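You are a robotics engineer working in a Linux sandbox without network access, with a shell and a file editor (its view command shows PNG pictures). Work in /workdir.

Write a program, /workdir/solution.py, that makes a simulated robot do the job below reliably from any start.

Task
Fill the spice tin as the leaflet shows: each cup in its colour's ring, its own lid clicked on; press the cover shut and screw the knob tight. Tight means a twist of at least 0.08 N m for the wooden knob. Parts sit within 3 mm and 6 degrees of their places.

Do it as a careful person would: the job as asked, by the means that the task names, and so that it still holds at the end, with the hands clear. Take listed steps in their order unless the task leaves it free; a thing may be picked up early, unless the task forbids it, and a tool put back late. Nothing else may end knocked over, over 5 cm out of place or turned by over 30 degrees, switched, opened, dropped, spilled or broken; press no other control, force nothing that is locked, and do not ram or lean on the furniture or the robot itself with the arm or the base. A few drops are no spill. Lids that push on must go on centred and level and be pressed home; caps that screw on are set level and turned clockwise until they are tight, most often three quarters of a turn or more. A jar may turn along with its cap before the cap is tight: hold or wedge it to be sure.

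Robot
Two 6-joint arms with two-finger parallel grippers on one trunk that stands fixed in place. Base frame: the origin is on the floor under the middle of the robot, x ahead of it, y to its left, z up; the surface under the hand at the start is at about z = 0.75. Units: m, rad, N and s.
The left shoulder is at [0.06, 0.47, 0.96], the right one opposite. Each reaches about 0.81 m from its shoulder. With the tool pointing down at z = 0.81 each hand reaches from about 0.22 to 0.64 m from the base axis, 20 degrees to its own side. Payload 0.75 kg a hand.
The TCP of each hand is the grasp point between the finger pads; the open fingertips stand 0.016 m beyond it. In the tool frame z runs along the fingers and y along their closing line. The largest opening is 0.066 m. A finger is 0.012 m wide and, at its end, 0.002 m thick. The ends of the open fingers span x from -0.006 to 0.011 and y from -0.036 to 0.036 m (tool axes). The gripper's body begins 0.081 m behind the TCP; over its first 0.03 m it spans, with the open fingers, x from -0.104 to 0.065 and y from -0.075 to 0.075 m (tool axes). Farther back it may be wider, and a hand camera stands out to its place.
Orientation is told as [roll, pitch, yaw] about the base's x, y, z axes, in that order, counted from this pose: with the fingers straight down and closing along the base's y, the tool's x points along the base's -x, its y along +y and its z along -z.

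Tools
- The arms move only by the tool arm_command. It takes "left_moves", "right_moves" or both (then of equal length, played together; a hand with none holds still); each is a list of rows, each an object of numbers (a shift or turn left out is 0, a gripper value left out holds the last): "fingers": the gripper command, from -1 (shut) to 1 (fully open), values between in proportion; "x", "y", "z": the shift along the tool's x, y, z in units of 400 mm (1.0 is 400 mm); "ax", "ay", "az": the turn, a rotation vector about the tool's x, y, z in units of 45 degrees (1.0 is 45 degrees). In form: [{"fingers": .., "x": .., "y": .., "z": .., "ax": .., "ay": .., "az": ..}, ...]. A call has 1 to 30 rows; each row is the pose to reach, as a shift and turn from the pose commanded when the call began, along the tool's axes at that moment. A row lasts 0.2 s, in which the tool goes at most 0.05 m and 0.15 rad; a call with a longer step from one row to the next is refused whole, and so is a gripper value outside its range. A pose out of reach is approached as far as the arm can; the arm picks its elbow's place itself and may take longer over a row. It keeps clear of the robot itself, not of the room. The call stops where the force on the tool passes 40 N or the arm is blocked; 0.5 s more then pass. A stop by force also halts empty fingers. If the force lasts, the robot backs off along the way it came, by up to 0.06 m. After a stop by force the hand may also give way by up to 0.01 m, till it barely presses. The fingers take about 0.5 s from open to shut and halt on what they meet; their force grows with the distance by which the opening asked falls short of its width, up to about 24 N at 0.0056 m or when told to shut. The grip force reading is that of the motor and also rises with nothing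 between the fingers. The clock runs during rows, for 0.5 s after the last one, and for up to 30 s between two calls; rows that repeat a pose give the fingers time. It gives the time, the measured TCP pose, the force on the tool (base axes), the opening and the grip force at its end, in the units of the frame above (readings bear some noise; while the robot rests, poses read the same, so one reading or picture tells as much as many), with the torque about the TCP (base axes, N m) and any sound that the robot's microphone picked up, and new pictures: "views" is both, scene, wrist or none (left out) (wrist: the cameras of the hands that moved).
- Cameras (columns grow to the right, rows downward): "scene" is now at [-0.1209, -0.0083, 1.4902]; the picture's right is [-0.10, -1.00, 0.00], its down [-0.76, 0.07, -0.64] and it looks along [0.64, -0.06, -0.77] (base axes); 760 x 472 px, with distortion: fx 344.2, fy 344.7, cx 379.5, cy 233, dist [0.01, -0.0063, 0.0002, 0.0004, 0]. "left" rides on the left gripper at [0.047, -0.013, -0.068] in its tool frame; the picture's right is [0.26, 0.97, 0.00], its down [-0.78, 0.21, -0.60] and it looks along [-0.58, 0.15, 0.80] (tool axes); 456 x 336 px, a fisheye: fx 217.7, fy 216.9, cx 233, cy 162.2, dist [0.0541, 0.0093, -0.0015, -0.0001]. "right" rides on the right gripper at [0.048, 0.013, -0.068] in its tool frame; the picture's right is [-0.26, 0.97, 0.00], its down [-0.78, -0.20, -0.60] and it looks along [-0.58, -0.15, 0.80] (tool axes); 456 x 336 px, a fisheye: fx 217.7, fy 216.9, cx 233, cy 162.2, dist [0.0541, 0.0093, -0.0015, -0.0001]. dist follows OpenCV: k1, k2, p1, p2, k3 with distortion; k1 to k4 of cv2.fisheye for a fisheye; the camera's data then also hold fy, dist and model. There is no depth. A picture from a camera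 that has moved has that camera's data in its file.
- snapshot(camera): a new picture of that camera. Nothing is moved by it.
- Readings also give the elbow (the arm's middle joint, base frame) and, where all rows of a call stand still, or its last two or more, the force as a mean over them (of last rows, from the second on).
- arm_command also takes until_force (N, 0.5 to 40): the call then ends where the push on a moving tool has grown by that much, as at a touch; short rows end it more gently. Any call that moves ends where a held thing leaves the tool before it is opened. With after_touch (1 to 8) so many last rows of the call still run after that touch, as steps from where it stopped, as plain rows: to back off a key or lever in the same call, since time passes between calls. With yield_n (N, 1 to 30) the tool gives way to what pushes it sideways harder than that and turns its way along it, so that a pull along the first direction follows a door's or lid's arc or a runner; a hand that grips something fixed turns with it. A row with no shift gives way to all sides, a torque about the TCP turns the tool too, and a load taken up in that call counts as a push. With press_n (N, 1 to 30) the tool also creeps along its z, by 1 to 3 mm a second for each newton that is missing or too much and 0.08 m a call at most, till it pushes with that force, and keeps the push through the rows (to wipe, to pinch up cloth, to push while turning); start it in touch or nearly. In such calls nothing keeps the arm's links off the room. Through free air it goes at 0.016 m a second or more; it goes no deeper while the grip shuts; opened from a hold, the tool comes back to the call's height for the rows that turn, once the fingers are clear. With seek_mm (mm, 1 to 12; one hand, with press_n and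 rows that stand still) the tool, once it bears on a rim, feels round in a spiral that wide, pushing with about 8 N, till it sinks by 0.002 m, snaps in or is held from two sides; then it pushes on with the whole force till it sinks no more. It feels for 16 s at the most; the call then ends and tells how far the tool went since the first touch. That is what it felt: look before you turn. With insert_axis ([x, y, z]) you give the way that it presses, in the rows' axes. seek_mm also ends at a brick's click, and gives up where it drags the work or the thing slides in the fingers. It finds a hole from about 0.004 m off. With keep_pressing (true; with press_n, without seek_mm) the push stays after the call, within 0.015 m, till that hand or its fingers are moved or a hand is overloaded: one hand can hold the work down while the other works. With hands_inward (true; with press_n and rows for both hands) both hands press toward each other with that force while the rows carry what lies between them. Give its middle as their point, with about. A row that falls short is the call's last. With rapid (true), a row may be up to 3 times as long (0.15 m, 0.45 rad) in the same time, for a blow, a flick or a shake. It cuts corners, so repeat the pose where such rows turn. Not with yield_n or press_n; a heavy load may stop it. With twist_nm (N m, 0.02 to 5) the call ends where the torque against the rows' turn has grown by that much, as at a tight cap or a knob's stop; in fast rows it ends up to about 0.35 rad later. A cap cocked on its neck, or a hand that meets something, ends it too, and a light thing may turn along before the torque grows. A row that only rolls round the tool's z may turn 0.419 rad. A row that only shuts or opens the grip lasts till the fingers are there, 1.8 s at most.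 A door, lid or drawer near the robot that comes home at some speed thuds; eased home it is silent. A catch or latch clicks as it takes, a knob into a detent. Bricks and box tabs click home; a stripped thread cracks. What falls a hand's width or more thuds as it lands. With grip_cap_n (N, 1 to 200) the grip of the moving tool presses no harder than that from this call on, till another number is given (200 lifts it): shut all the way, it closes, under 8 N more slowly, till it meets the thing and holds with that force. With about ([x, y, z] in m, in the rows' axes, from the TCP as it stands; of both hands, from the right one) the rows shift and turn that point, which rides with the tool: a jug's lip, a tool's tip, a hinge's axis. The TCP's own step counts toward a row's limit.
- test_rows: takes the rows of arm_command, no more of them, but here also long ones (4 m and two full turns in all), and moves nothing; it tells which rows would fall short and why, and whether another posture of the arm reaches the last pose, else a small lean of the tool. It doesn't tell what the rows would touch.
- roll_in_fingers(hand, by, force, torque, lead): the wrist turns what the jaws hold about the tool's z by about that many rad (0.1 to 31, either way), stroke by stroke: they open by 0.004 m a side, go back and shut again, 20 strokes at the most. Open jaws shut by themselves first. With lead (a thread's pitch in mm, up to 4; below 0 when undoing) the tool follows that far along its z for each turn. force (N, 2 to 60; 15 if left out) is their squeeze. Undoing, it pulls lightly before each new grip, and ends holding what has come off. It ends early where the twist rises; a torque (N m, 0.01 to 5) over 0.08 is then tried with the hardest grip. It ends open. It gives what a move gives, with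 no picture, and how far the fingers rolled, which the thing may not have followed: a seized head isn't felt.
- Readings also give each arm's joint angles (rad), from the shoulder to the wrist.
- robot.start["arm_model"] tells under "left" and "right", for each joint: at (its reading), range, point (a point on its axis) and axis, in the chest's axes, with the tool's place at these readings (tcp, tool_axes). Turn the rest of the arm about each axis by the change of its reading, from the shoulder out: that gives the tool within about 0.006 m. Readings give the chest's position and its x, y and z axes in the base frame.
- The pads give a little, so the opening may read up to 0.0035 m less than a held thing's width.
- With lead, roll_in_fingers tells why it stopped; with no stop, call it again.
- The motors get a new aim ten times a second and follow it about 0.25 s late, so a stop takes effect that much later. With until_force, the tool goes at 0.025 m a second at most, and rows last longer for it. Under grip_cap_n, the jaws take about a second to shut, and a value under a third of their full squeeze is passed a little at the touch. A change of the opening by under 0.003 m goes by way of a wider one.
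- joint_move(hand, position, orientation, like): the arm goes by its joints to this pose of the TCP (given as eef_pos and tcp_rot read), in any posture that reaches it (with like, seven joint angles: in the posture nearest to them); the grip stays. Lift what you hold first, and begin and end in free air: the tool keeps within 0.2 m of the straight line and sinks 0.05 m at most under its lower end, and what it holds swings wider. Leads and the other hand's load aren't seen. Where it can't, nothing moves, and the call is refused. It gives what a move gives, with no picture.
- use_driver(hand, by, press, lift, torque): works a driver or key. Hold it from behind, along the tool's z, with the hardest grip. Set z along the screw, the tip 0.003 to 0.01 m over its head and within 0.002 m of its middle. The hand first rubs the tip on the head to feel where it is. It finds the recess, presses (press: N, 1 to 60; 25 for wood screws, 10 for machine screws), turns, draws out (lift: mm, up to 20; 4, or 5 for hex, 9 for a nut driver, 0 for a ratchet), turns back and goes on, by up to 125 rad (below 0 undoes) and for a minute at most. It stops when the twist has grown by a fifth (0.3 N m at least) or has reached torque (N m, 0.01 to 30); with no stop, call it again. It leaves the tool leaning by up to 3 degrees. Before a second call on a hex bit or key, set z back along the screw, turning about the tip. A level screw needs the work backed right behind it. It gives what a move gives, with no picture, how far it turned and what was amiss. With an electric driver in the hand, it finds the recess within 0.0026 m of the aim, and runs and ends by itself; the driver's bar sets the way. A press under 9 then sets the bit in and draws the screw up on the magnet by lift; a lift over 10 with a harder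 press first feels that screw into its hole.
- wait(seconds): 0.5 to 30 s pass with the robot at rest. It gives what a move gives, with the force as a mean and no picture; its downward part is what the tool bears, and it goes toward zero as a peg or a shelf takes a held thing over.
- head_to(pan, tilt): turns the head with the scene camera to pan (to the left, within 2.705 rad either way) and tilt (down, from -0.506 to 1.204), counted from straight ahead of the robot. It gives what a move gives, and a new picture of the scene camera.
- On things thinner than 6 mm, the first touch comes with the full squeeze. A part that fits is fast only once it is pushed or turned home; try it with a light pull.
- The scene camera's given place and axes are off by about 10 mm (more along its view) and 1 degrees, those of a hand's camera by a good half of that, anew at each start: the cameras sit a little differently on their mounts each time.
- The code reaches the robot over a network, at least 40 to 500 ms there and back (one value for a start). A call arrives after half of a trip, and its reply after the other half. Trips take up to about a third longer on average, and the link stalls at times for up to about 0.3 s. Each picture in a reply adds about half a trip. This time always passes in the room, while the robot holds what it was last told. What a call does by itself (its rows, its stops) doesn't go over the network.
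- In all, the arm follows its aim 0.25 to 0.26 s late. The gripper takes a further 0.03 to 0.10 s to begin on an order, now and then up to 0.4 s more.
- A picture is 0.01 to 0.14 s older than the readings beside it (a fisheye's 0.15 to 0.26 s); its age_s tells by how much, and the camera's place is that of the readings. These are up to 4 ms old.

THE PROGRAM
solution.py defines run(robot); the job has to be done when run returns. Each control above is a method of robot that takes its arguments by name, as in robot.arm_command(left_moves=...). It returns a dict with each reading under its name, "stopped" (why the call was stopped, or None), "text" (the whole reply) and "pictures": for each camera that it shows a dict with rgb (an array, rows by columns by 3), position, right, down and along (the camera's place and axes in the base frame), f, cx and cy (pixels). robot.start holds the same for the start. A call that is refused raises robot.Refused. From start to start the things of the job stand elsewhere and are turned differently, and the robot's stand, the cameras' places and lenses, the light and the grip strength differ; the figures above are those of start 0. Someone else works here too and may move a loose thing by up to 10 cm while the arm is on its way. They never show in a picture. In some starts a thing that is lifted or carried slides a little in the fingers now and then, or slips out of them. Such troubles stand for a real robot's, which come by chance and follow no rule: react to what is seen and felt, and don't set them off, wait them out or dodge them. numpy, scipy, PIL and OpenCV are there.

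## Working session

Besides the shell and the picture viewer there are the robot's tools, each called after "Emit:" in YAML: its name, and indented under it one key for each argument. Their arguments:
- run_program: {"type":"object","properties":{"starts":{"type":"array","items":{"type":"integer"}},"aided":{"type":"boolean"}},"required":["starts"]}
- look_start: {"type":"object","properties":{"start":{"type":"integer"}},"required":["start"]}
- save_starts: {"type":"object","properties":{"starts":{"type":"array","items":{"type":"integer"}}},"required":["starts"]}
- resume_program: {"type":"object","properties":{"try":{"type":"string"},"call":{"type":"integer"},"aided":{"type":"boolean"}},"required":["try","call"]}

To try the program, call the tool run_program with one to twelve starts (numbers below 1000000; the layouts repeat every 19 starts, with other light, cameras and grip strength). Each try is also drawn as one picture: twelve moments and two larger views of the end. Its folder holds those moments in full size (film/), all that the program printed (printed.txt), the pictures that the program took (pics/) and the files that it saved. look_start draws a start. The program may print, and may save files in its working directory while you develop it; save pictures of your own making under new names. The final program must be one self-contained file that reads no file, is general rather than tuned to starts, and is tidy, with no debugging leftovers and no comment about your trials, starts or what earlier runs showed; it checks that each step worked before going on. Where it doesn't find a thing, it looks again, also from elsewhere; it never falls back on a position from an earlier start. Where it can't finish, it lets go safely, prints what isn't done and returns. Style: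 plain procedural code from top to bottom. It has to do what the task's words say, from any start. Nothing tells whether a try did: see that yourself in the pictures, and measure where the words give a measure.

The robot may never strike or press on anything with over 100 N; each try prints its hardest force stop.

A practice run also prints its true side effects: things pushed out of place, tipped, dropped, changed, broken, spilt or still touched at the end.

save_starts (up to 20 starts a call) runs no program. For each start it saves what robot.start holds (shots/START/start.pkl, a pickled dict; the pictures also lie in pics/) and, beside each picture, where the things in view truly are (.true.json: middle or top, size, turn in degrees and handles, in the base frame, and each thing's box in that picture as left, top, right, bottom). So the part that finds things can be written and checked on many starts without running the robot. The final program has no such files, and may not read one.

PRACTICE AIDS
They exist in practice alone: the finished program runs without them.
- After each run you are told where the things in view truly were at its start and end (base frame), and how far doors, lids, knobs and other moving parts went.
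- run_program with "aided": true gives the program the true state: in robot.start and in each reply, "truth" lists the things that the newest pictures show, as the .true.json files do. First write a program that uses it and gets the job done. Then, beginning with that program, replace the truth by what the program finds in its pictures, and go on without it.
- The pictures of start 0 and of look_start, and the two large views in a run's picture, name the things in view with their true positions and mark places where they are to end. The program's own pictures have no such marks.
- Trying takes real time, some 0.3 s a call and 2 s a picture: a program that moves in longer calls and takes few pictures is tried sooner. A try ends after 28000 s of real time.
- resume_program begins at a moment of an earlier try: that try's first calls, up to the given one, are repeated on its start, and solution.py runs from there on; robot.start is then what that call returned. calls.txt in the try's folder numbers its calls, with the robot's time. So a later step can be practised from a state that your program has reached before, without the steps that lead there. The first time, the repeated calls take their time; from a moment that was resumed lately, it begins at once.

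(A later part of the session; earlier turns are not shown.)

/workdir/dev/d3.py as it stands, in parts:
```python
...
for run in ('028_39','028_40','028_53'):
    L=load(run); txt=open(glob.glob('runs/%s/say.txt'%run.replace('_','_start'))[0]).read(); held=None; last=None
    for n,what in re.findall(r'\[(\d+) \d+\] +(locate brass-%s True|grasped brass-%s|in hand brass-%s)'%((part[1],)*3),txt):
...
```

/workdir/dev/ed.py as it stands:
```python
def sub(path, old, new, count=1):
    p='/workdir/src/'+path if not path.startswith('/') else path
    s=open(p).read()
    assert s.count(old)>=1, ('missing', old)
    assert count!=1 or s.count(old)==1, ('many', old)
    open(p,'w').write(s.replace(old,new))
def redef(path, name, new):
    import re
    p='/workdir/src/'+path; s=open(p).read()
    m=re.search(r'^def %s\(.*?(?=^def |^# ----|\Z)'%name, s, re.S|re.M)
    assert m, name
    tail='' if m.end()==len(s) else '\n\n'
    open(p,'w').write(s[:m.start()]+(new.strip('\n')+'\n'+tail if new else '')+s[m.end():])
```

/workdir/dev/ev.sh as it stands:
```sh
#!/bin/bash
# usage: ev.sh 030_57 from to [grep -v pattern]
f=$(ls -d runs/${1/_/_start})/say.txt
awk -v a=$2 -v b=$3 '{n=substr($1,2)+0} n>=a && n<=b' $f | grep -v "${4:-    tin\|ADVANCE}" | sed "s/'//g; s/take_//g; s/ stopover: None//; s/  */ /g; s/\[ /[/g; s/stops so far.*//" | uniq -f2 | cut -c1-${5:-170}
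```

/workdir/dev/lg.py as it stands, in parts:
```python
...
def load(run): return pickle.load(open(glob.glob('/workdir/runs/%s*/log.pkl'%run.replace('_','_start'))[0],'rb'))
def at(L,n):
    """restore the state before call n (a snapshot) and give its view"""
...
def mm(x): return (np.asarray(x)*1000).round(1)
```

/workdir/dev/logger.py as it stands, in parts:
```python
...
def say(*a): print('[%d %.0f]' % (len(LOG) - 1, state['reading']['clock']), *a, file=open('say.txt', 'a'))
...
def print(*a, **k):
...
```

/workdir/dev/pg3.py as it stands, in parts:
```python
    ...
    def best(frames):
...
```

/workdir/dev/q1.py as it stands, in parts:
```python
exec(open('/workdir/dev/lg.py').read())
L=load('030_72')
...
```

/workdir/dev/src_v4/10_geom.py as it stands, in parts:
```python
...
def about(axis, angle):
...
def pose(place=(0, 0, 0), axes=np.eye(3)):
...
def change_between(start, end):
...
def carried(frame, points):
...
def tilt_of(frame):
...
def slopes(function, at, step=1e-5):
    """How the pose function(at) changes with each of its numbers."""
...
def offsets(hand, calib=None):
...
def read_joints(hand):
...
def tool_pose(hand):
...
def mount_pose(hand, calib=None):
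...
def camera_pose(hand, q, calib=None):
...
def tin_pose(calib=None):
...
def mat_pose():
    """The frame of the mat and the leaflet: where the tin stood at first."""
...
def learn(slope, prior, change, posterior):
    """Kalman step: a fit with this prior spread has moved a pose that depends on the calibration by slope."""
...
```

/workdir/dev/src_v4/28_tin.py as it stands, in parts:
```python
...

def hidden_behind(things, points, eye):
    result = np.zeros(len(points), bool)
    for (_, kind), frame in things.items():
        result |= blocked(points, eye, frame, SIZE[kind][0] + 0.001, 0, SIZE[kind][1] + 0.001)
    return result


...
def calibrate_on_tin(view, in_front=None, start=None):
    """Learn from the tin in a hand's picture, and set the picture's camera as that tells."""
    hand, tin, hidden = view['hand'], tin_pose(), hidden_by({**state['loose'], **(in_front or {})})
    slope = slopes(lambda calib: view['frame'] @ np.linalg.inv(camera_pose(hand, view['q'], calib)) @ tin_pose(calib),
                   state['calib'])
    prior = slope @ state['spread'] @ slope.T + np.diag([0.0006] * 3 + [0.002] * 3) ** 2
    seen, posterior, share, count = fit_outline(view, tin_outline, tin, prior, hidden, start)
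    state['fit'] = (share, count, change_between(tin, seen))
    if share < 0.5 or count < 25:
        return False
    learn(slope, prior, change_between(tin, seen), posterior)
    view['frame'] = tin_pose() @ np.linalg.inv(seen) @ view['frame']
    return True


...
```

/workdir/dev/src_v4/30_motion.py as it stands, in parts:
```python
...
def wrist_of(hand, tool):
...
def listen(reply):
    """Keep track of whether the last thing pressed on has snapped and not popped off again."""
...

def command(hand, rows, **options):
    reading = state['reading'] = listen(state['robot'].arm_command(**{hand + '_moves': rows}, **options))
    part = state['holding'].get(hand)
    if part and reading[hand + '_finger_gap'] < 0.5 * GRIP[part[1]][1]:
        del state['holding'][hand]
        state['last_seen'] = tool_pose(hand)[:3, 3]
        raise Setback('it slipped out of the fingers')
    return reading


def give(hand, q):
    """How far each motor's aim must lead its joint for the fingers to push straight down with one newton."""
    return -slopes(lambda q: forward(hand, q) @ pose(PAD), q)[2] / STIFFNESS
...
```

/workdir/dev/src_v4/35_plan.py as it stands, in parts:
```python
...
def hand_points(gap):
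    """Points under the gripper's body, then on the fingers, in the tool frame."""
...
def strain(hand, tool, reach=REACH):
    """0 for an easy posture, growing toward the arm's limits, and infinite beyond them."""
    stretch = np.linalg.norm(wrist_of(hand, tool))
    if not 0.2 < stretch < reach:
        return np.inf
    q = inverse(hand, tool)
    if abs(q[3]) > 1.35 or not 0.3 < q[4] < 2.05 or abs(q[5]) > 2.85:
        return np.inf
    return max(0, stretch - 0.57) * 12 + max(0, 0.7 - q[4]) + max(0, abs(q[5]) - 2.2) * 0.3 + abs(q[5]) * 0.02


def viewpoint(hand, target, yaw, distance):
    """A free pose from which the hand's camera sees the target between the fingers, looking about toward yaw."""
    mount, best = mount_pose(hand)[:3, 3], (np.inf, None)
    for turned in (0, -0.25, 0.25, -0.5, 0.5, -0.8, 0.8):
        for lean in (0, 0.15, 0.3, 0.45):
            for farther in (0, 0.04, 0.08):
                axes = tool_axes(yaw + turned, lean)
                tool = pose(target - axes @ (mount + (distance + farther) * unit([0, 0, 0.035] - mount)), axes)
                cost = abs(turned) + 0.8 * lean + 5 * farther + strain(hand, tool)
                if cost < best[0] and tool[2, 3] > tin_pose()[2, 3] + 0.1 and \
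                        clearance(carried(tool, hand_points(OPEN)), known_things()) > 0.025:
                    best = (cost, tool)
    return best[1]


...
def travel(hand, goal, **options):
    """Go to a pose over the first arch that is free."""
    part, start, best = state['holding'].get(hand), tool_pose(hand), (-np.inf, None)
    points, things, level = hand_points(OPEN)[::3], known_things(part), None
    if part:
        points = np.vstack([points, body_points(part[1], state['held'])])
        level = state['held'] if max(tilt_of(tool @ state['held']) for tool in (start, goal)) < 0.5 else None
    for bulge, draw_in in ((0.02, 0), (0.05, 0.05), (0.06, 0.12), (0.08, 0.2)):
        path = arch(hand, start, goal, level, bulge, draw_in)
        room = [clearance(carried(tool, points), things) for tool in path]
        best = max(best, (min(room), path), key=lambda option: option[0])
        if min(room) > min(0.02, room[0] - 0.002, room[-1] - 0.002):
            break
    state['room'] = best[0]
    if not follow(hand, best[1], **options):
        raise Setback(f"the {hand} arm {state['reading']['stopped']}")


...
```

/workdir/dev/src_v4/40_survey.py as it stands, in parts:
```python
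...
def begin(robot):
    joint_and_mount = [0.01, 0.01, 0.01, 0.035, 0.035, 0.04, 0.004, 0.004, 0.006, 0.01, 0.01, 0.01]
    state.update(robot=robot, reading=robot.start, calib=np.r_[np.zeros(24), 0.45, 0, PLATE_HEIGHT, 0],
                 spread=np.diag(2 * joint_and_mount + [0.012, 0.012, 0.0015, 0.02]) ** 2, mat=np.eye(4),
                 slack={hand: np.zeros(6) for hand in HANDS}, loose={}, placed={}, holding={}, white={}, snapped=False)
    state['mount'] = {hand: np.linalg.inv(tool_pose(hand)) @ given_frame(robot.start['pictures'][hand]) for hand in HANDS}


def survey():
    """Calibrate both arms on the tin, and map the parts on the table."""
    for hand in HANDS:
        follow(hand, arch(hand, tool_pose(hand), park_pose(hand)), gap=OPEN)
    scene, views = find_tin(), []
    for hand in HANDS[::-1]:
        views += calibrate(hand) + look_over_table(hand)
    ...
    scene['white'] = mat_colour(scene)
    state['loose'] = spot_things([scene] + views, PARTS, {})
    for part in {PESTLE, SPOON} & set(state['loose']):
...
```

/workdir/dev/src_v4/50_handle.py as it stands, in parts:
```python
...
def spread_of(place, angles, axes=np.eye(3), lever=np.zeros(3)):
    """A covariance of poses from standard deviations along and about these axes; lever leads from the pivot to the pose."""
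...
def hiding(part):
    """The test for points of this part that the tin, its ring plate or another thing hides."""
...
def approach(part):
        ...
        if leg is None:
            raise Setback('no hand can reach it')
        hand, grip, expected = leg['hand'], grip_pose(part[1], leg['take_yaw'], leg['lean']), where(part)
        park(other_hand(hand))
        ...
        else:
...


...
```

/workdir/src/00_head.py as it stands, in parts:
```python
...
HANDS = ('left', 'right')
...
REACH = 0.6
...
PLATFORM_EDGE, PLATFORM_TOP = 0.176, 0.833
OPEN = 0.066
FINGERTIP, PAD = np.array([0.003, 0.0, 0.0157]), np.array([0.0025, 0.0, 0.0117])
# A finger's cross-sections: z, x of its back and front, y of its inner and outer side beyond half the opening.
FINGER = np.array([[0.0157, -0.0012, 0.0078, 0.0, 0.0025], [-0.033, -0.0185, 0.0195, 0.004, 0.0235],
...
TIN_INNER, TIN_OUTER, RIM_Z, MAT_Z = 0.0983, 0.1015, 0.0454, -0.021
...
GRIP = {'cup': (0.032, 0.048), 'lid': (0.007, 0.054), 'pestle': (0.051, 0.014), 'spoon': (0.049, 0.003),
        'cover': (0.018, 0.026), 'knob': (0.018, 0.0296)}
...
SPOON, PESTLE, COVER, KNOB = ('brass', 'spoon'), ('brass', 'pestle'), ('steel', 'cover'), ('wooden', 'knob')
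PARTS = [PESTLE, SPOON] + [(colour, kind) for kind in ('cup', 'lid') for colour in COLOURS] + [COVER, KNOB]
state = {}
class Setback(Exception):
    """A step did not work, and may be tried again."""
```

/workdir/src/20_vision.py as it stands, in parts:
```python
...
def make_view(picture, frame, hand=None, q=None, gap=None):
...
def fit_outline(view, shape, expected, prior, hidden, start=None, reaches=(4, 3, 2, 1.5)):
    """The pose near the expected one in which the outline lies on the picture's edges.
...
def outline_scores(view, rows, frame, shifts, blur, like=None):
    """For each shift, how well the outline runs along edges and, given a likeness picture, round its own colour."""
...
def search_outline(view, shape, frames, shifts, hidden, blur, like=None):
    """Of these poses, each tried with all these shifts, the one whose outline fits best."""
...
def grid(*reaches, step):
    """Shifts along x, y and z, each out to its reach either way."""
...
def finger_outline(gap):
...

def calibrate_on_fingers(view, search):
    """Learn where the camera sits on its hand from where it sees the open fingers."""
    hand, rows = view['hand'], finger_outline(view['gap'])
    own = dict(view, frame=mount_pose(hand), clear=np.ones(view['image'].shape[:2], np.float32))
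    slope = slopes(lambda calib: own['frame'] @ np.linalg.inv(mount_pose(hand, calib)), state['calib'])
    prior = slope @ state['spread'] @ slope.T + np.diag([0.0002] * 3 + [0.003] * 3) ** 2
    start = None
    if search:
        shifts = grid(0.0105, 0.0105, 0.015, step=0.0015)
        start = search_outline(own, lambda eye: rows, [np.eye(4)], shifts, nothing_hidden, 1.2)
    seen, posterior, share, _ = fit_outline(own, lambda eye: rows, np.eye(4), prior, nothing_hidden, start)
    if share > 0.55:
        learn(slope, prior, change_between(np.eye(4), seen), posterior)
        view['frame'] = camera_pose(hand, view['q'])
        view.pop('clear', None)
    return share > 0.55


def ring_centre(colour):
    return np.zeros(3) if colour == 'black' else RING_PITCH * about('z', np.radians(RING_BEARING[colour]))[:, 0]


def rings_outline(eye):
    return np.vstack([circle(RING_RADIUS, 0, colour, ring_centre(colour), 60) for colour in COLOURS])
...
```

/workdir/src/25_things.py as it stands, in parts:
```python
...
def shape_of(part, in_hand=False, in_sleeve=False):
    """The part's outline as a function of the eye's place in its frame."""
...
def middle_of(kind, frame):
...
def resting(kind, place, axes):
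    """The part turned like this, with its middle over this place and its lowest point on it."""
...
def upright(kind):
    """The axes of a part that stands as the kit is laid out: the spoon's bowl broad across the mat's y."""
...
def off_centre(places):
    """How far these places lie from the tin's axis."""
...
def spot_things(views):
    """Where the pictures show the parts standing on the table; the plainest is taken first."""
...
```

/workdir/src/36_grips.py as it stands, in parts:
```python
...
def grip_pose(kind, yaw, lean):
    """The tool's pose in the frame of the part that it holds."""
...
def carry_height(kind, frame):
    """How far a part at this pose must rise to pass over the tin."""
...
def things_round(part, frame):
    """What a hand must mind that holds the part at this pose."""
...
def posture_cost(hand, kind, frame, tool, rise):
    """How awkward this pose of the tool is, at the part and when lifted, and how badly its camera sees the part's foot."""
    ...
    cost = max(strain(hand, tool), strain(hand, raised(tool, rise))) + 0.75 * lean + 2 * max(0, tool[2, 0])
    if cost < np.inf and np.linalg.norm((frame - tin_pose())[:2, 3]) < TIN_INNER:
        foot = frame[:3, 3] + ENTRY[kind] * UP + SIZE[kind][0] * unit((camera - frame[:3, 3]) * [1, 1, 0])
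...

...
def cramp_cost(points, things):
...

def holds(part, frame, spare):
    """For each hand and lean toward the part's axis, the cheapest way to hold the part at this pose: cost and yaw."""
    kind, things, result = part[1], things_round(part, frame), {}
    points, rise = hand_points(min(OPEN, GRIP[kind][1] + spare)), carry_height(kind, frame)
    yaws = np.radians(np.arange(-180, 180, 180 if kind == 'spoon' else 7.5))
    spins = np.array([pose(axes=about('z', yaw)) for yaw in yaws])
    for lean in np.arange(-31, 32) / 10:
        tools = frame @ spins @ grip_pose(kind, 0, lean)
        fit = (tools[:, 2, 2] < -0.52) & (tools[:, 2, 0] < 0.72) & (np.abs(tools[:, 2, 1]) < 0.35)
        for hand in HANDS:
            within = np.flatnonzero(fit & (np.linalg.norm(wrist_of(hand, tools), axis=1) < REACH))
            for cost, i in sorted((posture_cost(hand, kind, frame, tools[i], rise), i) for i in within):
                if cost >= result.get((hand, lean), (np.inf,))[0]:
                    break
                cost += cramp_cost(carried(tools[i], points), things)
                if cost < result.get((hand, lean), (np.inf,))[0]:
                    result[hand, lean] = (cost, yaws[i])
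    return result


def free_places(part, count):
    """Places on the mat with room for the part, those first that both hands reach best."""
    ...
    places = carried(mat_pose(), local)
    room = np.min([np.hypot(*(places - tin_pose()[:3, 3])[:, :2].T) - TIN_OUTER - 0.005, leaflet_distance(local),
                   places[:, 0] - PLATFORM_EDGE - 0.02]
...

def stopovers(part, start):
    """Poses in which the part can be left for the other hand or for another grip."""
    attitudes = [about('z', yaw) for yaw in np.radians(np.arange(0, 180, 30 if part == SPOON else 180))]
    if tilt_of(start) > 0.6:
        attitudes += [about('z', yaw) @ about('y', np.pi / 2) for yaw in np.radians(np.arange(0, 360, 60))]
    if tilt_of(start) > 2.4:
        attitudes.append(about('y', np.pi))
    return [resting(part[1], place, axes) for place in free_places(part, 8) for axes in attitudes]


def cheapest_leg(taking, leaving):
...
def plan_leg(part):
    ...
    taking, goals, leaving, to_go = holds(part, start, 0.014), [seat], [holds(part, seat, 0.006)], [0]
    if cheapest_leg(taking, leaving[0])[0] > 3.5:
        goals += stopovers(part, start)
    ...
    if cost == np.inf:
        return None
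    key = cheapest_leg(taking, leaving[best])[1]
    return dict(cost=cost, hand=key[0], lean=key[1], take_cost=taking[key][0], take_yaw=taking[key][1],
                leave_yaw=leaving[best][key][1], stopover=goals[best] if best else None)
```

```bash
cd /workdir && cat > dev/e20.py <<'E'
exec(open('/workdir/dev/ed.py').read())
sub('25_things.py','''def hidden_behind(''','''def doubt(part, frame):
    """Take note that the part is somewhere about this pose, and has to be looked for."""
    if part not in state['placed']:
        state['loose'][part] = pose([*middle_of(part[1], frame)[:2], mat_pose()[2, 3] + MAT_Z], upright(part[1]))
        state['unsure'].add(part)


def hidden_behind(''')
sub('28_tin.py',"    state['fit'] = (share, count, change_between(tin, seen))\n",'')
redef('30_motion.py','command','''
def command(hand, rows, **options):
    try:
        reading = state['reading'] = listen(state['robot'].arm_command(**{hand + '_moves': rows}, **options))
    except state['robot'].Refused as refusal:
        raise Setback(f'a move was refused: {refusal}')
    part = state['holding'].get(hand)
    if part and ('left the tool' in str(reading['stopped']) or reading[hand + '_finger_gap'] < 0.5 * GRIP[part[1]][1] - 0.002):
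        doubt(state['holding'].pop(hand), tool_pose(hand) @ state['held'])
        raise Setback('it slipped out of the fingers')
    return reading
''')
sub('35_plan.py',"return max(0, stretch - 0.57) * 12 + max(0, 0.7 - q[4]) + max(0, abs(q[5]) - 2.2) * 0.3 + abs(q[5]) * 0.02",
"return (np.interp(stretch, [0.57, 0.585, 0.6], [0, 0.18, 0.9]) + max(0, 0.7 - q[4])\n            + max(0, abs(q[5]) - 2.2) * 0.3 + abs(q[5]) * 0.02)")
sub('35_plan.py',"tool[2, 3] > tin_pose()[2, 3] + 0.1 and","tool[2, 3] > tin_pose()[2, 3] + min(0.1, distance - 0.11) and")
sub('35_plan.py',"    state['room'] = best[0]\n","")
sub('36_grips.py',"np.linalg.norm((frame - tin_pose())[:2, 3]) < TIN_INNER","off_centre(frame[:3, 3]) < TIN_INNER")
redef('36_grips.py','holds','''
def holds(part, frame, spare):
    """The cheapest way to hold the part at this pose, as cost and yaw, for each grip that a hand can keep on the way.

    Such a grip is a hand, a lean toward the part's axis and, for the spoon, the side that faces the camera."""
    kind, things, result = part[1], things_round(part, frame), {}
    points, rise = hand_points(min(OPEN, GRIP[kind][1] + spare)), carry_height(kind, frame)
    yaws = np.radians(np.arange(-180, 180, 180 if part == SPOON else 7.5))
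    spins = np.array([pose(axes=about('z', yaw)) for yaw in yaws])
    for lean in np.arange(-31, 32) / 10:
        tools = frame @ spins @ grip_pose(kind, 0, lean)
        fit = (tools[:, 2, 2] < -0.52) & (tools[:, 2, 0] < 0.72) & (np.abs(tools[:, 2, 1]) < 0.35)
        for hand in HANDS:
            within = np.flatnonzero(fit & (np.linalg.norm(wrist_of(hand, tools), axis=1) < REACH))
            for cost, i in sorted((posture_cost(hand, kind, frame, tools[i], rise), i) for i in within):
                key = hand, lean, i if part == SPOON else 0
                least = result.get(key, (np.inf,))[0]
                if cost < least and (cost := cost + cramp_cost(carried(tools[i], points), things)) < least:
                    result[key] = (cost, yaws[i])
    return result
''')
sub('36_grips.py',"np.hypot(*(places - tin_pose()[:3, 3])[:, :2].T) - TIN_OUTER - 0.005","off_centre(places) - TIN_OUTER - 0.005")
redef('36_grips.py','stopovers','''
def stopovers(part, start):
    """Poses in which the part can be left for the other hand or for another grip."""
    turns = [about('z', yaw) for yaw in np.radians(np.arange(0, 360, 30 if part == SPOON else 360))]
    if tilt_of(start) > 0.6:
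        turns += [about('z', yaw) @ about('y', np.pi / 2) for yaw in np.radians(np.arange(0, 360, 60))]
    if tilt_of(start) > 2.4:
        turns.append(about('y', np.pi))
    return [resting(part[1], place, axes) for place in free_places(part, 8) for axes in turns]
''')
sub('36_grips.py','''    if cheapest_leg(taking, leaving[0])[0] > 3.5:''','''    take_costs = {key: cost for key, (cost, _) in taking.items()}
    taking = {key: (cost + 0.4 * state['failed'].count(key[:2]), yaw) for key, (cost, yaw) in taking.items()}
    if cheapest_leg(taking, leaving[0])[0] > 3.5:''')
sub('36_grips.py',"return dict(cost=cost, hand=key[0], lean=key[1], take_cost=taking[key][0],","return dict(hand=key[0], lean=key[1], take_cost=take_costs[key],")
sub('36_grips.py',"        return None\n","        raise Setback('no hand can reach it')\n")
sub('40_survey.py',"loose={}, placed={}, holding={}, white={}, snapped=False)","white={}, loose={}, unsure={KNOB}, placed={}, holding={},\n                 failed=[], snapped=False, on_stud=False, slid=np.zeros(3))")
sub('40_survey.py',"spot_things([scene] + views, PARTS, {})","spot_things([scene] + views)")
sub('00_head.py',"OPEN = 0.066\n","OPEN = 0.066\nHOVER = 0.05\n")
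E
python dev/e20.py && cat > dev/q2.py <<'E'
# raw depth of the outline fit against the grounded height, per run
exec(open('/workdir/dev/lg.py').read())
import re
for run in sys.argv[1:]:
    L=load(run); lines=open(glob.glob('runs/%s/say.txt'%run.replace('_','_start'))[0]).read().split('\n'); out=[]
    for i,l in enumerate(lines):
        m=re.match(r'\[(\d+) \d+\]   locate (\w+)-(lid|cup) True',l)
        if not m: continue
        nxt=[x for x in lines[i+1:i+6] if 'in hand' in x or 'locate' in x]
        if not nxt or 'in hand' not in nxt[0]: continue
        n=int(m.group(1)); part=m.group(2),m.group(3); v=at(L,n); e=L[n+1][3]['loose'][part]
        if tilt_of(e)>0.01: continue
        seen,_,share,_=fit_outline(v,shape_of(part),e,spread_of([0.01,0.01,0.01],[0.008,0.008,0.02]),hiding(part))
        slid=np.array(re.search(r'near \[(.*?)\]',nxt[0]).group(1).split(),float)
        out.append((part[1]=='lid',mm((seen-e)[2,3]),slid[2]))
    o=np.array(out)
    for k in (0,1):
        a=o[o[:,0]==k]
        if len(a): print(run,'lid' if k else 'cup','raw',a[:,1],'\n      slid',a[:,2])
    print('   tin z',mm(state['calib'][26]))
E
python dev/q2.py 030_57 030_59 030_60 030_61 030_63 030_64 030_65 030_66 030_68 030_69 030_72 030_74
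```

```text
Traceback (most recent call last):
  File "/workdir/dev/e20.py", line 2, in <module>
    sub('25_things.py','''def hidden_behind(''','''def doubt(part, frame):
    ~~~^^^^^^^^^^^^^^^^^^^^^^^^^^^^^^^^^^^^^^^^^^^^^^^^^^^^^^^^^^^^^^^^^^^
  File "<string>", line 4, in sub
AssertionError: ('missing', 'def hidden_behind(')
python3.13: can't open file '/workdir/dev/q2.py': [Errno 2] No such file or directory
```

```bash
cd /workdir && sed -i "s/sub('25_things.py','''def hidden_behind/sub('28_tin.py','''def hidden_behind/" dev/e20.py && python dev/e20.py; cat > dev/q2.py <<'E'
# raw depth of the outline fit against the grounded height, per run
exec(open('/workdir/dev/lg.py').read())
import re
for run in sys.argv[1:]:
    L=load(run); lines=open(glob.glob('runs/%s/say.txt'%run.replace('_','_start'))[0]).read().split('\n'); out=[]
    for i,l in enumerate(lines):
        m=re.match(r'\[(\d+) \d+\]   locate (\w+)-(lid|cup) True',l)
        if not m: continue
        nxt=[x for x in lines[i+1:i+6] if 'in hand' in x or 'locate' in x]
        if not nxt or 'in hand' not in nxt[0]: continue
        n=int(m.group(1)); part=m.group(2),m.group(3); v=at(L,n); e=L[n+1][3]['loose'][part]
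        if tilt_of(e)>0.01: continue
        seen,_,share,_=fit_outline(v,shape_of(part),e,spread_of([0.01,0.01,0.01],[0.008,0.008,0.02]),hiding(part))
        slid=np.array(re.search(r'near \[(.*?)\]',nxt[0]).group(1).split(),float)
        out.append((part[1]=='lid',mm((seen-e)[2,3]),slid[2]))
    o=np.array(out)
    for k in (0,1):
        a=o[o[:,0]==k]
        if len(a): print(run,'lid' if k else 'cup','raw',a[:,1],'\n          slid',a[:,2])
    print('   tin z',mm(state['calib'][26]))
E
python dev/q2.py 030_57 030_59 030_60 030_61 030_63 030_64 030_65 030_66 030_68 030_69 030_72 030_74
```

```text
030_57 cup raw [-2.1 -2.6 -2.5 -2.3 -1.7 -2.4 -0.4] 
          slid [1.6 1.3 1.1 1.2 0.5 1.2 0.9]
030_57 lid raw [-2.2 -2.2 -3.  -1.6 -2.1 -1.5 -3.6] 
          slid [1.3 0.8 1.7 1.1 2.1 1.  0.7]
   tin z 779.5
030_59 cup raw [-0.9  0.2  1.1  1.7 -1.2 -0.1  0.7  0.8] 
          slid [ 0.1 -0.9 -1.1 -1.5  0.8 -0.4 -0.7 -1.4]
030_59 lid raw [-1.3 -0.4 -4.5  1.4  0.2 -3.7 -2.7 -1.  -0.3 -2.6] 
          slid [ 0.2 -1.1  2.3 -0.3 -0.5  1.9  1.5 -0.7 -0.5  1.1]
   tin z 777.6
030_60 cup raw [-0.9 -1.7 -1.5  0.2 -1.5 -1.5] 
          slid [ 1.8  1.   0.7 -0.5  0.7  1.2]
030_60 lid raw [-2.1 -3.5 -3.7 -1.5 -3.4 -2.1 -2.3] 
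          slid [0.8 2.  2.6 0.7 2.2 1.1 1.5]
   tin z 781.0
030_61 cup raw [-2.1 -0.5 -1.4 -2.1 -0.9 -0.4 -4.8] 
          slid [-0.4  0.1  0.8  0.4  0.4 -0.4  1.2]
030_61 lid raw [-0.6 -3.7 -4.2 -2.  -4.2 -3.5 -3.9 -2.6 -3.1] 
          slid [-0.6  1.1  2.1  1.   1.7  2.4  2.2  1.5  1.9]
   tin z 782.3
030_63 cup raw [-1.9 -3.4 -2.1 -2.8 -1.9 -1.9 -3.7] 
          slid [ 1.1  1.4  1.   2.6 -0.3  1.7  2. ]
030_63 lid raw [-2.3 -2.8 -2.2 -1.9 -2.1] 
          slid [0.8 1.5 1.  1.1 0.9]
   tin z 781.4
030_64 cup raw [-1.9 -1.3 -0.7 -1.7 -1.2 -1.9] 
          slid [1.2 0.8 0.3 1.  0.7 1.4]
030_64 lid raw [-2.2 -2.2 -2.5 -2.1 -2.  -2.1] 
          slid [1.1 1.2 1.5 1.7 1.  1.4]
   tin z 780.7
030_65 cup raw [-1.4  0.  -1.  -0.3 -0.9 -1. ] 
          slid [ 0.6 -0.2  0.4  1.  -0.1  0.4]
030_65 lid raw [-1.7 -3.3 -2.2 -1.9 -3.4] 
          slid [0.8 2.  1.4 1.2 0.3]
   tin z 780.0
030_66 cup raw [-1.7 -0.4 -2.4 -3.5 -1.3 -1.4 -1.2] 
          slid [0.2 0.8 1.5 1.  0.5 0.5 0.5]
030_66 lid raw [-1.1 -2.5 -3.4 -3.  -2.8 -2.4 -1.9 -2.2 -2.7] 
          slid [0.7 1.1 1.1 0.6 0.6 1.  1.  1.1 0.5]
   tin z 780.6
030_68 cup raw [-0.8 -0.7 -0.4 -0.3 -1.2  0.1 -0.8] 
          slid [-0.1  0.1  1.1  1.   0.3 -0.6  0.4]
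030_68 lid raw [-1.6 -1.9 -2.5 -1.9 -1.  -2. ] 
          slid [0.4 0.8 1.5 0.8 0.3 1.2]
   tin z 779.6
030_69 cup raw [-1.3 -3.8 -0.5 -0.1 -1.2 -1.6 -2.1] 
          slid [ 0.7  0.9 -0.2  0.2  0.9  0.8  0.4]
030_69 lid raw [-2.4 -3.3 -2.1 -1.2 -3.5 -1.3 -4.3] 
          slid [0.7 1.4 1.  0.4 2.  1.3 1.4]
   tin z 780.0
030_72 cup raw [-2.  -1.7 -1.  -2.  -2.  -2.4 -2.8 -2.7 -1.3 -2.9] 
          slid [0.7 0.4 1.3 1.  1.5 0.5 1.2 0.4 0.8 0.8]
030_72 lid raw [-2.8 -1.6 -2.3] 
          slid [-0.4 -0.1  0.4]
   tin z 770.1
030_74 cup raw [-2.  -1.4 -1.4 -1.6 -2.1 -0.8] 
          slid [1.2 0.9 1.1 0.3 1.4 0.7]
030_74 lid raw [-2.9 -2.8 -1.5 -1.9 -2.7 -1.4 -1.6 -1.5] 
          slid [ 1.6  0.9  0.4 -0.   1.4  0.8  0.6  0.4]
   tin z 778.8
```

```bash
cd /workdir && cat > dev/q3.py <<'E'
exec(open('/workdir/dev/lg.py').read())
import re
run='030_72';L=load(run); lines=open(glob.glob('runs/%s/say.txt'%run.replace('_','_start'))[0]).read().split('\n'); out=[]
for i,l in enumerate(lines):
    m=re.match(r'\[(\d+) \d+\]   locate (\w+)-(lid) True',l)
    if not m: continue
    n=int(m.group(1)); part=m.group(2),m.group(3); v=at(L,n); e=L[n+1][3]['loose'][part]
    seen,_,share,_=fit_outline(v,shape_of(part),e,spread_of([0.01,0.01,0.01],[0.008,0.008,0.02]),hiding(part))
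    print(n,part,v['hand'],mm(e[:3,3]),mm((seen-e)[2,3]),round(share,2),end=' | ' if i%2 else '\n')
E
python dev/q3.py | cut -c1-260 | head -30; dev/ev.sh 030_72 564 575 "ADVANCE" 250
```

```text
405 ('black', 'lid') left [575.5 136.3 749.2] -2.8 0.98 | 424 ('black', 'lid') right [356.3  -2.1 749.2] -3.5 0.86 | 457 ('black', 'lid') right [356.6  -2.3 749.2] -3.2 0.87 | 490 ('black', 'lid') right [357.   -2.  749.1] -3.2 0.89 | 523 ('black', 'lid') righ
629 ('yellow', 'lid') right [ 369.4 -515.2  749. ] -3.0 0.94 | 660 ('yellow', 'lid') right [ 369.2 -515.4  748.9] -2.7 0.94
691 ('yellow', 'lid') right [ 369.3 -515.1  748.9] -2.5 0.94 | 722 ('yellow', 'lid') right [ 368.9 -515.2  748.9] -2.6 0.96
731 ('brown', 'lid') left [372.9 233.6 748.9] -1.6 0.95
754 ('brown', 'lid') right [360.5   4.4 748.9] 5.4 0.58
787 ('brown', 'lid') right [361.6   4.7 748.9] 5.1 0.56
820 ('brown', 'lid') right [359.9   5.5 748.9] 4.9 0.52
853 ('brown', 'lid') right [359.3   7.2 748.9] 2.3 0.55
886 ('brown', 'lid') right [360.1   7.5 748.9] 3.3 0.49
897 ('red', 'lid') right [ 384.7 -413.4  748.9] -3.1 0.92
928 ('red', 'lid') right [ 385.4 -414.1  748.9] -2.7 0.9 | 959 ('red', 'lid') right [ 385.1 -414.   748.9] -3.0 0.91
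990 ('red', 'lid') right [ 385.3 -414.   748.9] -2.9 0.91 | 1021 ('red', 'lid') right [ 385.2 -414.1  749. ] -2.9 0.93
1052 ('red', 'lid') right [ 384.8 -413.9  749. ] -3.4 0.91 | 1061 ('green', 'lid') right [ 386.  -333.1  749. ] -1.7 0.77
1091 ('green', 'lid') right [ 386.  -333.4  749. ] -2.6 0.87
1121 ('green', 'lid') right [ 386.  -333.5  749.1] -1.8 0.88
1151 ('green', 'lid') right [ 386.  -333.5  749.1] -2.0 0.89
1181 ('green', 'lid') right [ 386.2 -333.2  749.1] -2.1 0.88
1211 ('green', 'lid') right [ 386.2 -333.5  749.1] -2.0 0.86
1219 ('blue', 'lid') left [471.1 238.7 749.1] -2.3 0.95 | 1374 ('orange', 'lid') right [ 406.6 -256.7  754. ] 1.1 0.81
1404 ('orange', 'lid') right [ 350.8 -293.5  749.4] -2.9 0.86 | 1434 ('orange', 'lid') right [ 350.8 -293.3  749.4] -3.1 0.93 | 1464 ('orange', 'lid') right [ 350.7 -293.2  749.5] -2.3 0.85 | 1494 ('orange', 'lid') right [ 350.9 -293.3  749.5] -2.6 0.87 | 1524
[564 1043] PRINT black lid: the fingers did not get hold of it
[564 1043] SKIPPED black-lid the black lid could not be put in its place
[564 1043] PLAN yellow-lid {cost: 0.31, hand: right, lean: 0.0, cost: 0.12, yaw: -0.13, leave_yaw: 0.52,}
[566 1053] travel right [0.375 -0.512 0.823] room 20.7 err [4.3 0.6 -0.3 4.1 -0.7 13.6]
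[567 1053] locate yellow-lid True 0.95 91 col 0.60 moved [-3.8 -3.5 -4.9] tilt [-0. -0.] vs truth [4. -5. -9.] 0
[571 1057] ! arm_command stopped in row 2 (right hand): the force on the tool passed its limit at 45 N (the readings are from after the stop); the commanded pose is now the measured one stopped in row 2 (right hand): the force on the tool passed its 
[573 1061] PRINT yellow lid: the fingers did not get hold of it
[574 1064] travel right [0.32 -0.47 1. ] room 63.4 err [-1.3 0.3 -0.7 -2.9 -3.2 -2.6]
```

```bash
cd /workdir && cat > dev/q4.py <<'E'
exec(open('/workdir/dev/lg.py').read())
import re
for run in sys.argv[1:]:
  L=load(run); S=[n for n in range(len(L)) if L[n][0]=='snapshot' and L[n][1]['camera']!='scene']
  for hand in HANDS:
    N=[n for n in S if L[n][1]['camera']==hand and [e[2] for e in L[:n] if 'left_eef_pos' in e[2]][-1][hand+'_finger_gap']>0.064]
    for n in (N[1],N[3],N[-1]):
        v=at(L,n); rows=finger_outline(v['gap']); own=dict(v,frame=mount_pose(hand),clear=np.ones(v['image'].shape[:2],np.float32))
        start=search_outline(own,lambda e:rows,[np.eye(4)],grid(0.0105,0.0105,0.015,step=0.0015),nothing_hidden,1.2)
        seen,_,share,_=fit_outline(own,lambda e:rows,np.eye(4),np.diag([.01]*3+[.02]*3)**2,nothing_hidden,start)
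        print(run,hand,n,'mount',mm(offsets(hand)[6:]),'tip off',mm(carried(seen,FINGERTIP)-FINGERTIP),'%.2f'%share)
E
python dev/q4.py 030_72 030_63 030_61 030_60 030_57
```

```text
030_72 left 22 mount [12.8 -0.   3.9 -4.8 -5.  23.2] tip off [-0.6 -0.5 -0.2] 0.86
030_72 left 26 mount [12.8  1.4  3.5  3.   0.  33.1] tip off [-2.5  2.7  5.6] 0.99
030_72 left 1835 mount [13.4  1.2  2.7  4.7 -2.7 32.7] tip off [-2.1  2.4  4.7] 1.00
030_72 right 7 mount [  8.4  10.3 -10.5   0.8   5.9  -1.3] tip off [-5.6  1.6 12. ] 0.92
030_72 right 11 mount [ 7.8 12.6 -9.4 11.7 14.9 25.8] tip off [ 1.  -0.2 -1.9] 0.72
030_72 right 1846 mount [ 11.5  11.2 -15.   12.7  10.1   9.5] tip off [-1.9  0.8  7.6] 0.95
030_63 left 22 mount [ -0.8  -2.5 -10.4   2.3  -2.8  -3.6] tip off [ 0.1 -0.   0.1] 0.93
030_63 left 26 mount [ -0.7  -2.7 -10.2   0.9  -6.7  -4.8] tip off [-0.1  0.   0. ] 0.99
030_63 left 1217 mount [ -0.9  -2.6 -10.2   2.8  -4.8  -4.5] tip off [-0.3 -0.1  0.2] 0.95
030_63 right 7 mount [-0.8 -2.8  3.8 -5.3  3.5  8.5] tip off [-0.  -0.1 -0.1] 0.90
030_63 right 11 mount [-0.7 -2.9  3.9 -7.1  1.   9.3] tip off [-0.2 -0.   0. ] 0.82
030_63 right 1232 mount [-1.6 -2.8  4.1 -7.   3.2 10.5] tip off [-0.9  0.   0.2] 0.90
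030_61 left 22 mount [-5.9 -6.8 -2.4 -5.8 -2.  -0.7] tip off [ 0.1  0.  -0. ] 0.86
030_61 left 26 mount [-5.8 -7.  -2.2 -7.3 -3.7 -1.3] tip off [-0.1 -0.  -0. ] 0.96
030_61 left 661 mount [-6.4 -6.7 -2.2 -7.  -0.4 -0.7] tip off [-0.4  0.2  0.1] 0.96
030_61 right 7 mount [-1.9 -4.7 -5.9 -1.9 -9.2 -5. ] tip off [ 0.  -0.1  0.1] 0.85
030_61 right 11 mount [ -1.7  -5.   -5.8  -5.4 -12.4  -6.2] tip off [-0.1  0.   0. ] 0.74
030_61 right 672 mount [ -1.7  -5.1  -5.9  -6.7 -12.4  -6.5] tip off [-0.1  0.1 -0.1] 1.00
030_60 left 22 mount [-8.5  2.8 12.4 -5.1 15.2 -2.1] tip off [-0.2 -0.1 -0.1] 0.89
030_60 left 26 mount [-8.4  2.8 12.6 -5.6 14.  -2.1] tip off [-0.2 -0.  -0. ] 1.00
030_60 left 403 mount [-8.8  2.8 12.7 -5.5 16.4 -2.3] tip off [-0.5 -0.   0.3] 0.98
030_60 right 7 mount [-3.2 -1.3  3.9 -5.6 -7.9  3.7] tip off [ 0.1 -0.1  0. ] 0.88
030_60 right 11 mount [ -3.   -1.2   4.2  -4.4 -13.8   4.6] tip off [-0.2 -0.1  0.1] 0.83
030_60 right 608 mount [ -3.4  -1.2   4.2  -6.1 -12.2   4.7] tip off [-0.4  0.1  0.2] 0.90
030_57 left 22 mount [-0.1  0.8  0.2 -2.4  1.7  5.2] tip off [ 0.   0.  -0.1] 0.89
030_57 left 26 mount [ 0.1  0.7  0.5 -3.2 -1.9  4.9] tip off [-0.1  0.   0.1] 0.98
030_57 left 774 mount [-0.1  0.7  0.7 -2.5 -1.   4.8] tip off [-0.2 -0.   0.2] 0.99
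030_57 right 7 mount [ 0.2  3.4 -8.4  3.3 -0.1 -2.7] tip off [ 0.1 -0.  -0.1] 0.93
030_57 right 11 mount [ 0.5  3.7 -8.   5.3 -6.4 -0.5] tip off [-0.1 -0.   0. ] 0.76
030_57 right 785 mount [-0.2  3.6 -7.9  4.4 -4.6 -0.5] tip off [-0.7 -0.1  0.1] 0.99
```

Emit:
save_starts:
  starts: [1001,1002,1003,1004,1005,1006,1007,1008,1009,1010,1011,1012,1013,1014,1015,1016,1017,1018,1019,72]

```text
shots/1001: start.pkl, pics/000_scene.true.json, pics/000_right.true.json, pics/000_left.true.json
shots/1002: start.pkl, pics/000_scene.true.json, pics/000_right.true.json, pics/000_left.true.json
shots/1003: start.pkl, pics/000_scene.true.json, pics/000_right.true.json, pics/000_left.true.json
shots/1004: start.pkl, pics/000_scene.true.json, pics/000_right.true.json, pics/000_left.true.json
shots/1005: start.pkl, pics/000_scene.true.json, pics/000_right.true.json, pics/000_left.true.json
shots/1006: start.pkl, pics/000_scene.true.json, pics/000_right.true.json, pics/000_left.true.json
shots/1007: start.pkl, pics/000_scene.true.json, pics/000_right.true.json, pics/000_left.true.json
shots/1008: start.pkl, pics/000_scene.true.json, pics/000_right.true.json, pics/000_left.true.json
shots/1009: start.pkl, pics/000_scene.true.json, pics/000_right.true.json, pics/000_left.true.json
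shots/1010: start.pkl, pics/000_scene.true.json, pics/000_right.true.json, pics/000_left.true.json
shots/1011: start.pkl, pics/000_scene.true.json, pics/000_right.true.json, pics/000_left.true.json
shots/1012: start.pkl, pics/000_scene.true.json, pics/000_right.true.json, pics/000_left.true.json
shots/1013: start.pkl, pics/000_scene.true.json, pics/000_right.true.json, pics/000_left.true.json
shots/1014: start.pkl, pics/000_scene.true.json, pics/000_right.true.json, pics/000_left.true.json
shots/1015: start.pkl, pics/000_scene.true.json, pics/000_right.true.json, pics/000_left.true.json
shots/1016: start.pkl, pics/000_scene.true.json, pics/000_right.true.json, pics/000_left.true.json
shots/1017: start.pkl, pics/000_scene.true.json, pics/000_right.true.json, pics/000_left.true.json
shots/1018: start.pkl, pics/000_scene.true.json, pics/000_right.true.json, pics/000_left.true.json
shots/1019: start.pkl, pics/000_scene.true.json, pics/000_right.true.json, pics/000_left.true.json
shots/72: start.pkl, pics/000_scene.true.json, pics/000_right.true.json, pics/000_left.true.json
```

```bash
cd /workdir && ls shots | tr '\n' ' '
```

```text
0 1 10 1001 1002 1003 1004 1005 1006 1007 1008 1009 1010 1011 1012 1013 1014 1015 1016 1017 1018 1019 11 12 13 14 15 16 17 18 2 3 4 5 6 7 72 8 9 
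```

```bash
cd /workdir && cat > dev/e21.py <<'E'
exec(open('/workdir/dev/ed.py').read())
redef('20_vision.py','calibrate_on_fingers','''
def calibrate_on_fingers(view, search):
    """Learn where the camera sits on its hand from where it sees the open fingers."""
    hand, rows = view['hand'], finger_outline(view['gap'])
    own = dict(view, frame=mount_pose(hand), clear=np.ones(view['image'].shape[:2], np.float32))
    slope = slopes(lambda calib: own['frame'] @ np.linalg.inv(mount_pose(hand, calib)), state['calib'])
    prior = slope @ state['spread'] @ slope.T + np.diag([0.0002] * 3 + [0.003] * 3) ** 2
    starts = [None]
    if search:
        shifts = grid(0.024, 0.018, 0.032, step=0.002)
        scores = outline_scores(own, rows, np.eye(4), shifts, 1.5)
        for _ in range(8):
            starts.append(pose(shifts[scores.argmax()]))
            scores[np.linalg.norm(shifts - starts[-1][:3, 3], axis=1) < 0.005] = 0
    seen, posterior, _, count = max((fit_outline(own, lambda eye: rows, np.eye(4), prior, nothing_hidden, start)
                                     for start in starts), key=lambda fit: fit[3])
    if count < 0.7 * len(rows):
        return False
    learn(slope, prior, change_between(np.eye(4), seen), posterior)
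    view['frame'] = camera_pose(hand, view['q'])
    view.pop('clear', None)
    return True
''')
sub('40_survey.py',"0.004, 0.004, 0.006, 0.01, 0.01, 0.01]","0.007, 0.006, 0.01, 0.01, 0.01, 0.01]")
E
python dev/e21.py; cat > dev/q5.py <<'E'
exec(open('/workdir/dev/lg.py').read())
import time,types
f0=fit_outline; R=[]
def fit_outline(*a,**k): r=f0(*a,**k); R.append(r); return r
M=[]
for d in sorted(glob.glob('shots/*'),key=lambda s:int(s[6:])):
    st=pickle.load(open(d+'/start.pkl','rb')); begin(types.SimpleNamespace(start=st)); o=d[6:]
    for h in HANDS:
        q=read_joints(h); v=make_view(st['pictures'][h],camera_pose(h,q),h,q,st[h+'_finger_gap']); R.clear(); t=time.time()
        ok=calibrate_on_fingers(v,True); b=max(R,key=lambda r:r[3]); oth=[r[3] for r in R if np.linalg.norm(carried(r[0],FINGERTIP)-carried(b[0],FINGERTIP))>0.0015]
        o+=' | %s %d/%d hits %d %s'%(ok,b[3],max(oth+[0]),9-len(oth),mm(offsets(h)[6:9])); M.append(offsets(h)[6:].copy())
    print(o)
print(mm(np.std(M,0)),mm(np.mean(M,0)),time.time()-t)
E
python dev/q5.py
```

```text
0 | True 90/84 hits 2 [ 5.   4.1 -9.3] | True 88/73 hits 2 [ 0.8 -3.3  0.6]
1 | True 85/65 hits 2 [ 7.  -2.  -4.6] | True 88/66 hits 2 [ 5.  -3.1  1.2]
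2 | True 88/75 hits 2 [-3.  -6.8  7.2] | True 81/61 hits 2 [-10.    1.1  10.6]
3 | True 87/78 hits 2 [ 0.2 -6.1 -5.8] | True 79/71 hits 2 [-4.3  0.4 -3.2]
4 | True 86/69 hits 1 [-0.6 -3.   5.2] | True 88/62 hits 3 [ 3.2 -0.7  0.8]
5 | True 84/76 hits 2 [-2.4  5.4  0.2] | True 90/65 hits 2 [11.7  1.8 -9.6]
6 | True 85/77 hits 2 [-2.   2.3  2.7] | True 88/65 hits 1 [-4.1  3.7 -1.2]
7 | True 88/78 hits 3 [  1.   -1.6 -11. ] | True 91/74 hits 3 [  9.6  -3.1 -15.4]
8 | True 88/63 hits 3 [-2.6  1.2  7.7] | True 80/59 hits 2 [-1.2  8.5  5.5]
9 | True 82/73 hits 2 [-0.  -9.  -0.2] | True 84/57 hits 4 [-4.8 -5.4 -2.9]
10 | True 89/81 hits 2 [-2.5  0.7 -5.4] | True 83/67 hits 3 [-3.   0.5 -6.5]
11 | True 85/65 hits 2 [1.7 1.9 8.8] | True 80/60 hits 2 [-1.6  4.3  1.5]
12 | True 85/74 hits 2 [ 2.2 -1.9  6. ] | False 63/51 hits 1 [0. 0. 0.]
13 | True 87/66 hits 2 [-0.8  1.9  1.6] | True 86/65 hits 2 [5.5 5.2 2.5]
14 | True 85/65 hits 2 [8.5 4.6 1.7] | True 83/69 hits 2 [  2.5   7.  -11.1]
15 | True 88/77 hits 2 [0.1 2.6 0.2] | True 85/65 hits 4 [ 3.6 -1.7 -6.2]
16 | True 81/57 hits 4 [ 1.  -1.5  1. ] | True 81/61 hits 4 [ 1.   1.8 -5. ]
17 | True 84/62 hits 2 [ 5.2  7.2 -1.3] | True 84/67 hits 1 [-6.3 -2.2 -2.4]
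18 | True 86/79 hits 1 [-5.9 -3.1 -1.2] | True 68/51 hits 1 [-3.6 -1.4  4.1]
72 | True 85/70 hits 3 [14.2 -3.3 -2.4] | True 85/64 hits 3 [ 13.7   9.2 -22.8]
1001 | True 78/61 hits 3 [  8.3  -2.  -10.7] | True 83/60 hits 1 [-9.  -0.1  1.4]
1002 | True 83/64 hits 2 [-4.4  6.1 -1.4] | True 91/70 hits 3 [ -0.4   7.  -10.5]
1003 | True 88/75 hits 1 [-1.8 -3.9 -2.8] | True 84/66 hits 3 [ 2.3 -4.9 -4.3]
1004 | True 89/76 hits 3 [-2.5  0.4  0.9] | True 82/62 hits 1 [-3.3  0.4 -4.2]
1005 | True 86/66 hits 1 [ 0.3 -4.1 13.6] | True 89/57 hits 2 [1.2 4.6 5.2]
1006 | True 86/77 hits 2 [ 5.9  5.2 -9.9] | True 73/61 hits 4 [-4.8 -2.8 -0.6]
1007 | True 81/77 hits 2 [ -0.5   5.3 -10. ] | True 88/67 hits 3 [-7.   1.7  2.3]
1008 | True 87/72 hits 3 [-1.   0.1  3. ] | True 85/59 hits 4 [ 1.  -2.   2.9]
1009 | True 88/74 hits 2 [-6.1 -3.2 -1.8] | True 78/61 hits 2 [-8.5 -8.4  6. ]
1010 | True 89/77 hits 4 [ 2.2 -0.4 -0.6] | True 86/65 hits 3 [-0.8  3.6 -6.2]
1011 | True 90/77 hits 3 [ 0.3  1.7 -2.5] | True 85/70 hits 2 [ 1.3  4.  -4.8]
1012 | True 77/68 hits 2 [-3.5  2.9 -6.3] | True 86/61 hits 3 [ 1.7  0.6 -1. ]
1013 | True 87/75 hits 1 [-2.3  4.5  1.2] | True 86/77 hits 2 [ 2.7  3.4 -2.7]
1014 | True 86/75 hits 2 [ 0.1 -1.2 -2. ] | True 88/63 hits 3 [ 2.6 -1.5  2.2]
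1015 | True 89/76 hits 1 [-1.9 -6.1 -1.3] | True 89/55 hits 2 [-3.3  1.3 12.9]
1016 | True 86/76 hits 1 [ 1.   4.  -6.2] | True 77/59 hits 2 [-7.8 -5.2 13.6]
1017 | True 89/78 hits 2 [-1.6  4.3 -4.3] | True 72/56 hits 2 [-1.5  1.   8.7]
1018 | True 86/66 hits 1 [-3.4  6.1  0.9] | True 84/66 hits 2 [ 1.9 -1.1  2.2]
1019 | True 87/70 hits 2 [ 2.2  6.6 -2.8] | False 56/49 hits 1 [0. 0. 0.]
[4.7 4.  6.3 5.  5.  5.5] [ 0.1  0.6 -1.  -1.8  0.3  0. ] 0.1885664463043213
```

```bash
cd /workdir && cat > dev/q5.py <<'E'
exec(open('/workdir/dev/lg.py').read())
import time,types
f0=fit_outline; R=[]
def fit_outline(*a,**k):
    r=f0(*a,**k); R.append(r); return r
def fit2(v,s,e,p,h,start=None): 
    r=f0(v,s,e,p,h,start,reaches=(4,4,3,3,2,1.5)); R.append(r); return r
if len(sys.argv)>1: fit_outline=fit2
for d in sorted(glob.glob('shots/*'),key=lambda s:int(s[6:])):
    st=pickle.load(open(d+'/start.pkl','rb')); begin(types.SimpleNamespace(start=st)); o=d[6:]
    for h in HANDS:
        q=read_joints(h); v=make_view(st['pictures'][h],camera_pose(h,q),h,q,st[h+'_finger_gap']); R.clear(); t=time.time()
        ok=calibrate_on_fingers(v,True); b=max(R,key=lambda r:r[3]); tip=lambda r:carried(r[0],FINGERTIP)-carried(b[0],FINGERTIP)
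        oth=[r for r in R if np.linalg.norm(tip(r))>0.001]; w=max(oth,key=lambda r:r[3])
        if b[3]-w[3]<10 or not ok: print(o,h,ok,b[3],w[3],mm(tip(w)),9-len(oth))
E
python dev/q5.py; echo; python dev/q5.py 2
```

```text
0 left True 90 84 [ 2.8 -3.4 -8.2] 2
3 left True 87 78 [ 1.9 -3.1 -6.5] 2
3 right True 79 71 [  4.5  -2.6 -14. ] 2
5 left True 84 76 [ 2.8 -3.6 -8.6] 2
6 left True 85 77 [ 2.5 -3.5 -7.7] 1
9 left True 82 73 [ 1.  -3.  -4.7] 2
10 left True 89 81 [ 2.1 -3.4 -7.3] 2
12 right False 63 51 [-1.5  0.9  3.5] 1
18 left True 86 79 [ 2.1 -3.5 -7.3] 1
1006 left True 86 77 [  4.1   2.9 -11.9] 2
1007 left True 81 77 [ 2.9 -3.4 -9.2] 2
1012 left True 77 68 [-2.7  3.9  8.7] 2
1013 right True 86 77 [  5.4  -2.3 -14. ] 2
1019 right False 56 49 [-1.3  0.1 -7.2] 1

0 left True 90 84 [ 2.8 -3.4 -8.2] 2
3 right True 79 72 [  4.5  -2.6 -13.9] 2
5 left True 84 76 [ 2.8 -3.6 -8.6] 2
6 left True 85 77 [ 2.5 -3.5 -7.7] 3
9 left True 82 73 [ 1.  -3.  -4.7] 2
10 left True 89 81 [ 2.1 -3.4 -7.3] 2
12 right False 64 52 [-1.6  0.9  3.6] 1
18 left True 86 79 [ 2.1 -3.5 -7.3] 1
1006 left True 86 77 [  4.1   2.9 -11.9] 2
1007 left True 82 77 [ 2.9 -3.4 -9.2] 2
1013 right True 86 77 [  5.4  -2.3 -14. ] 2
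1019 right False 56 42 [-7.9  3.9 19.5] 1
```

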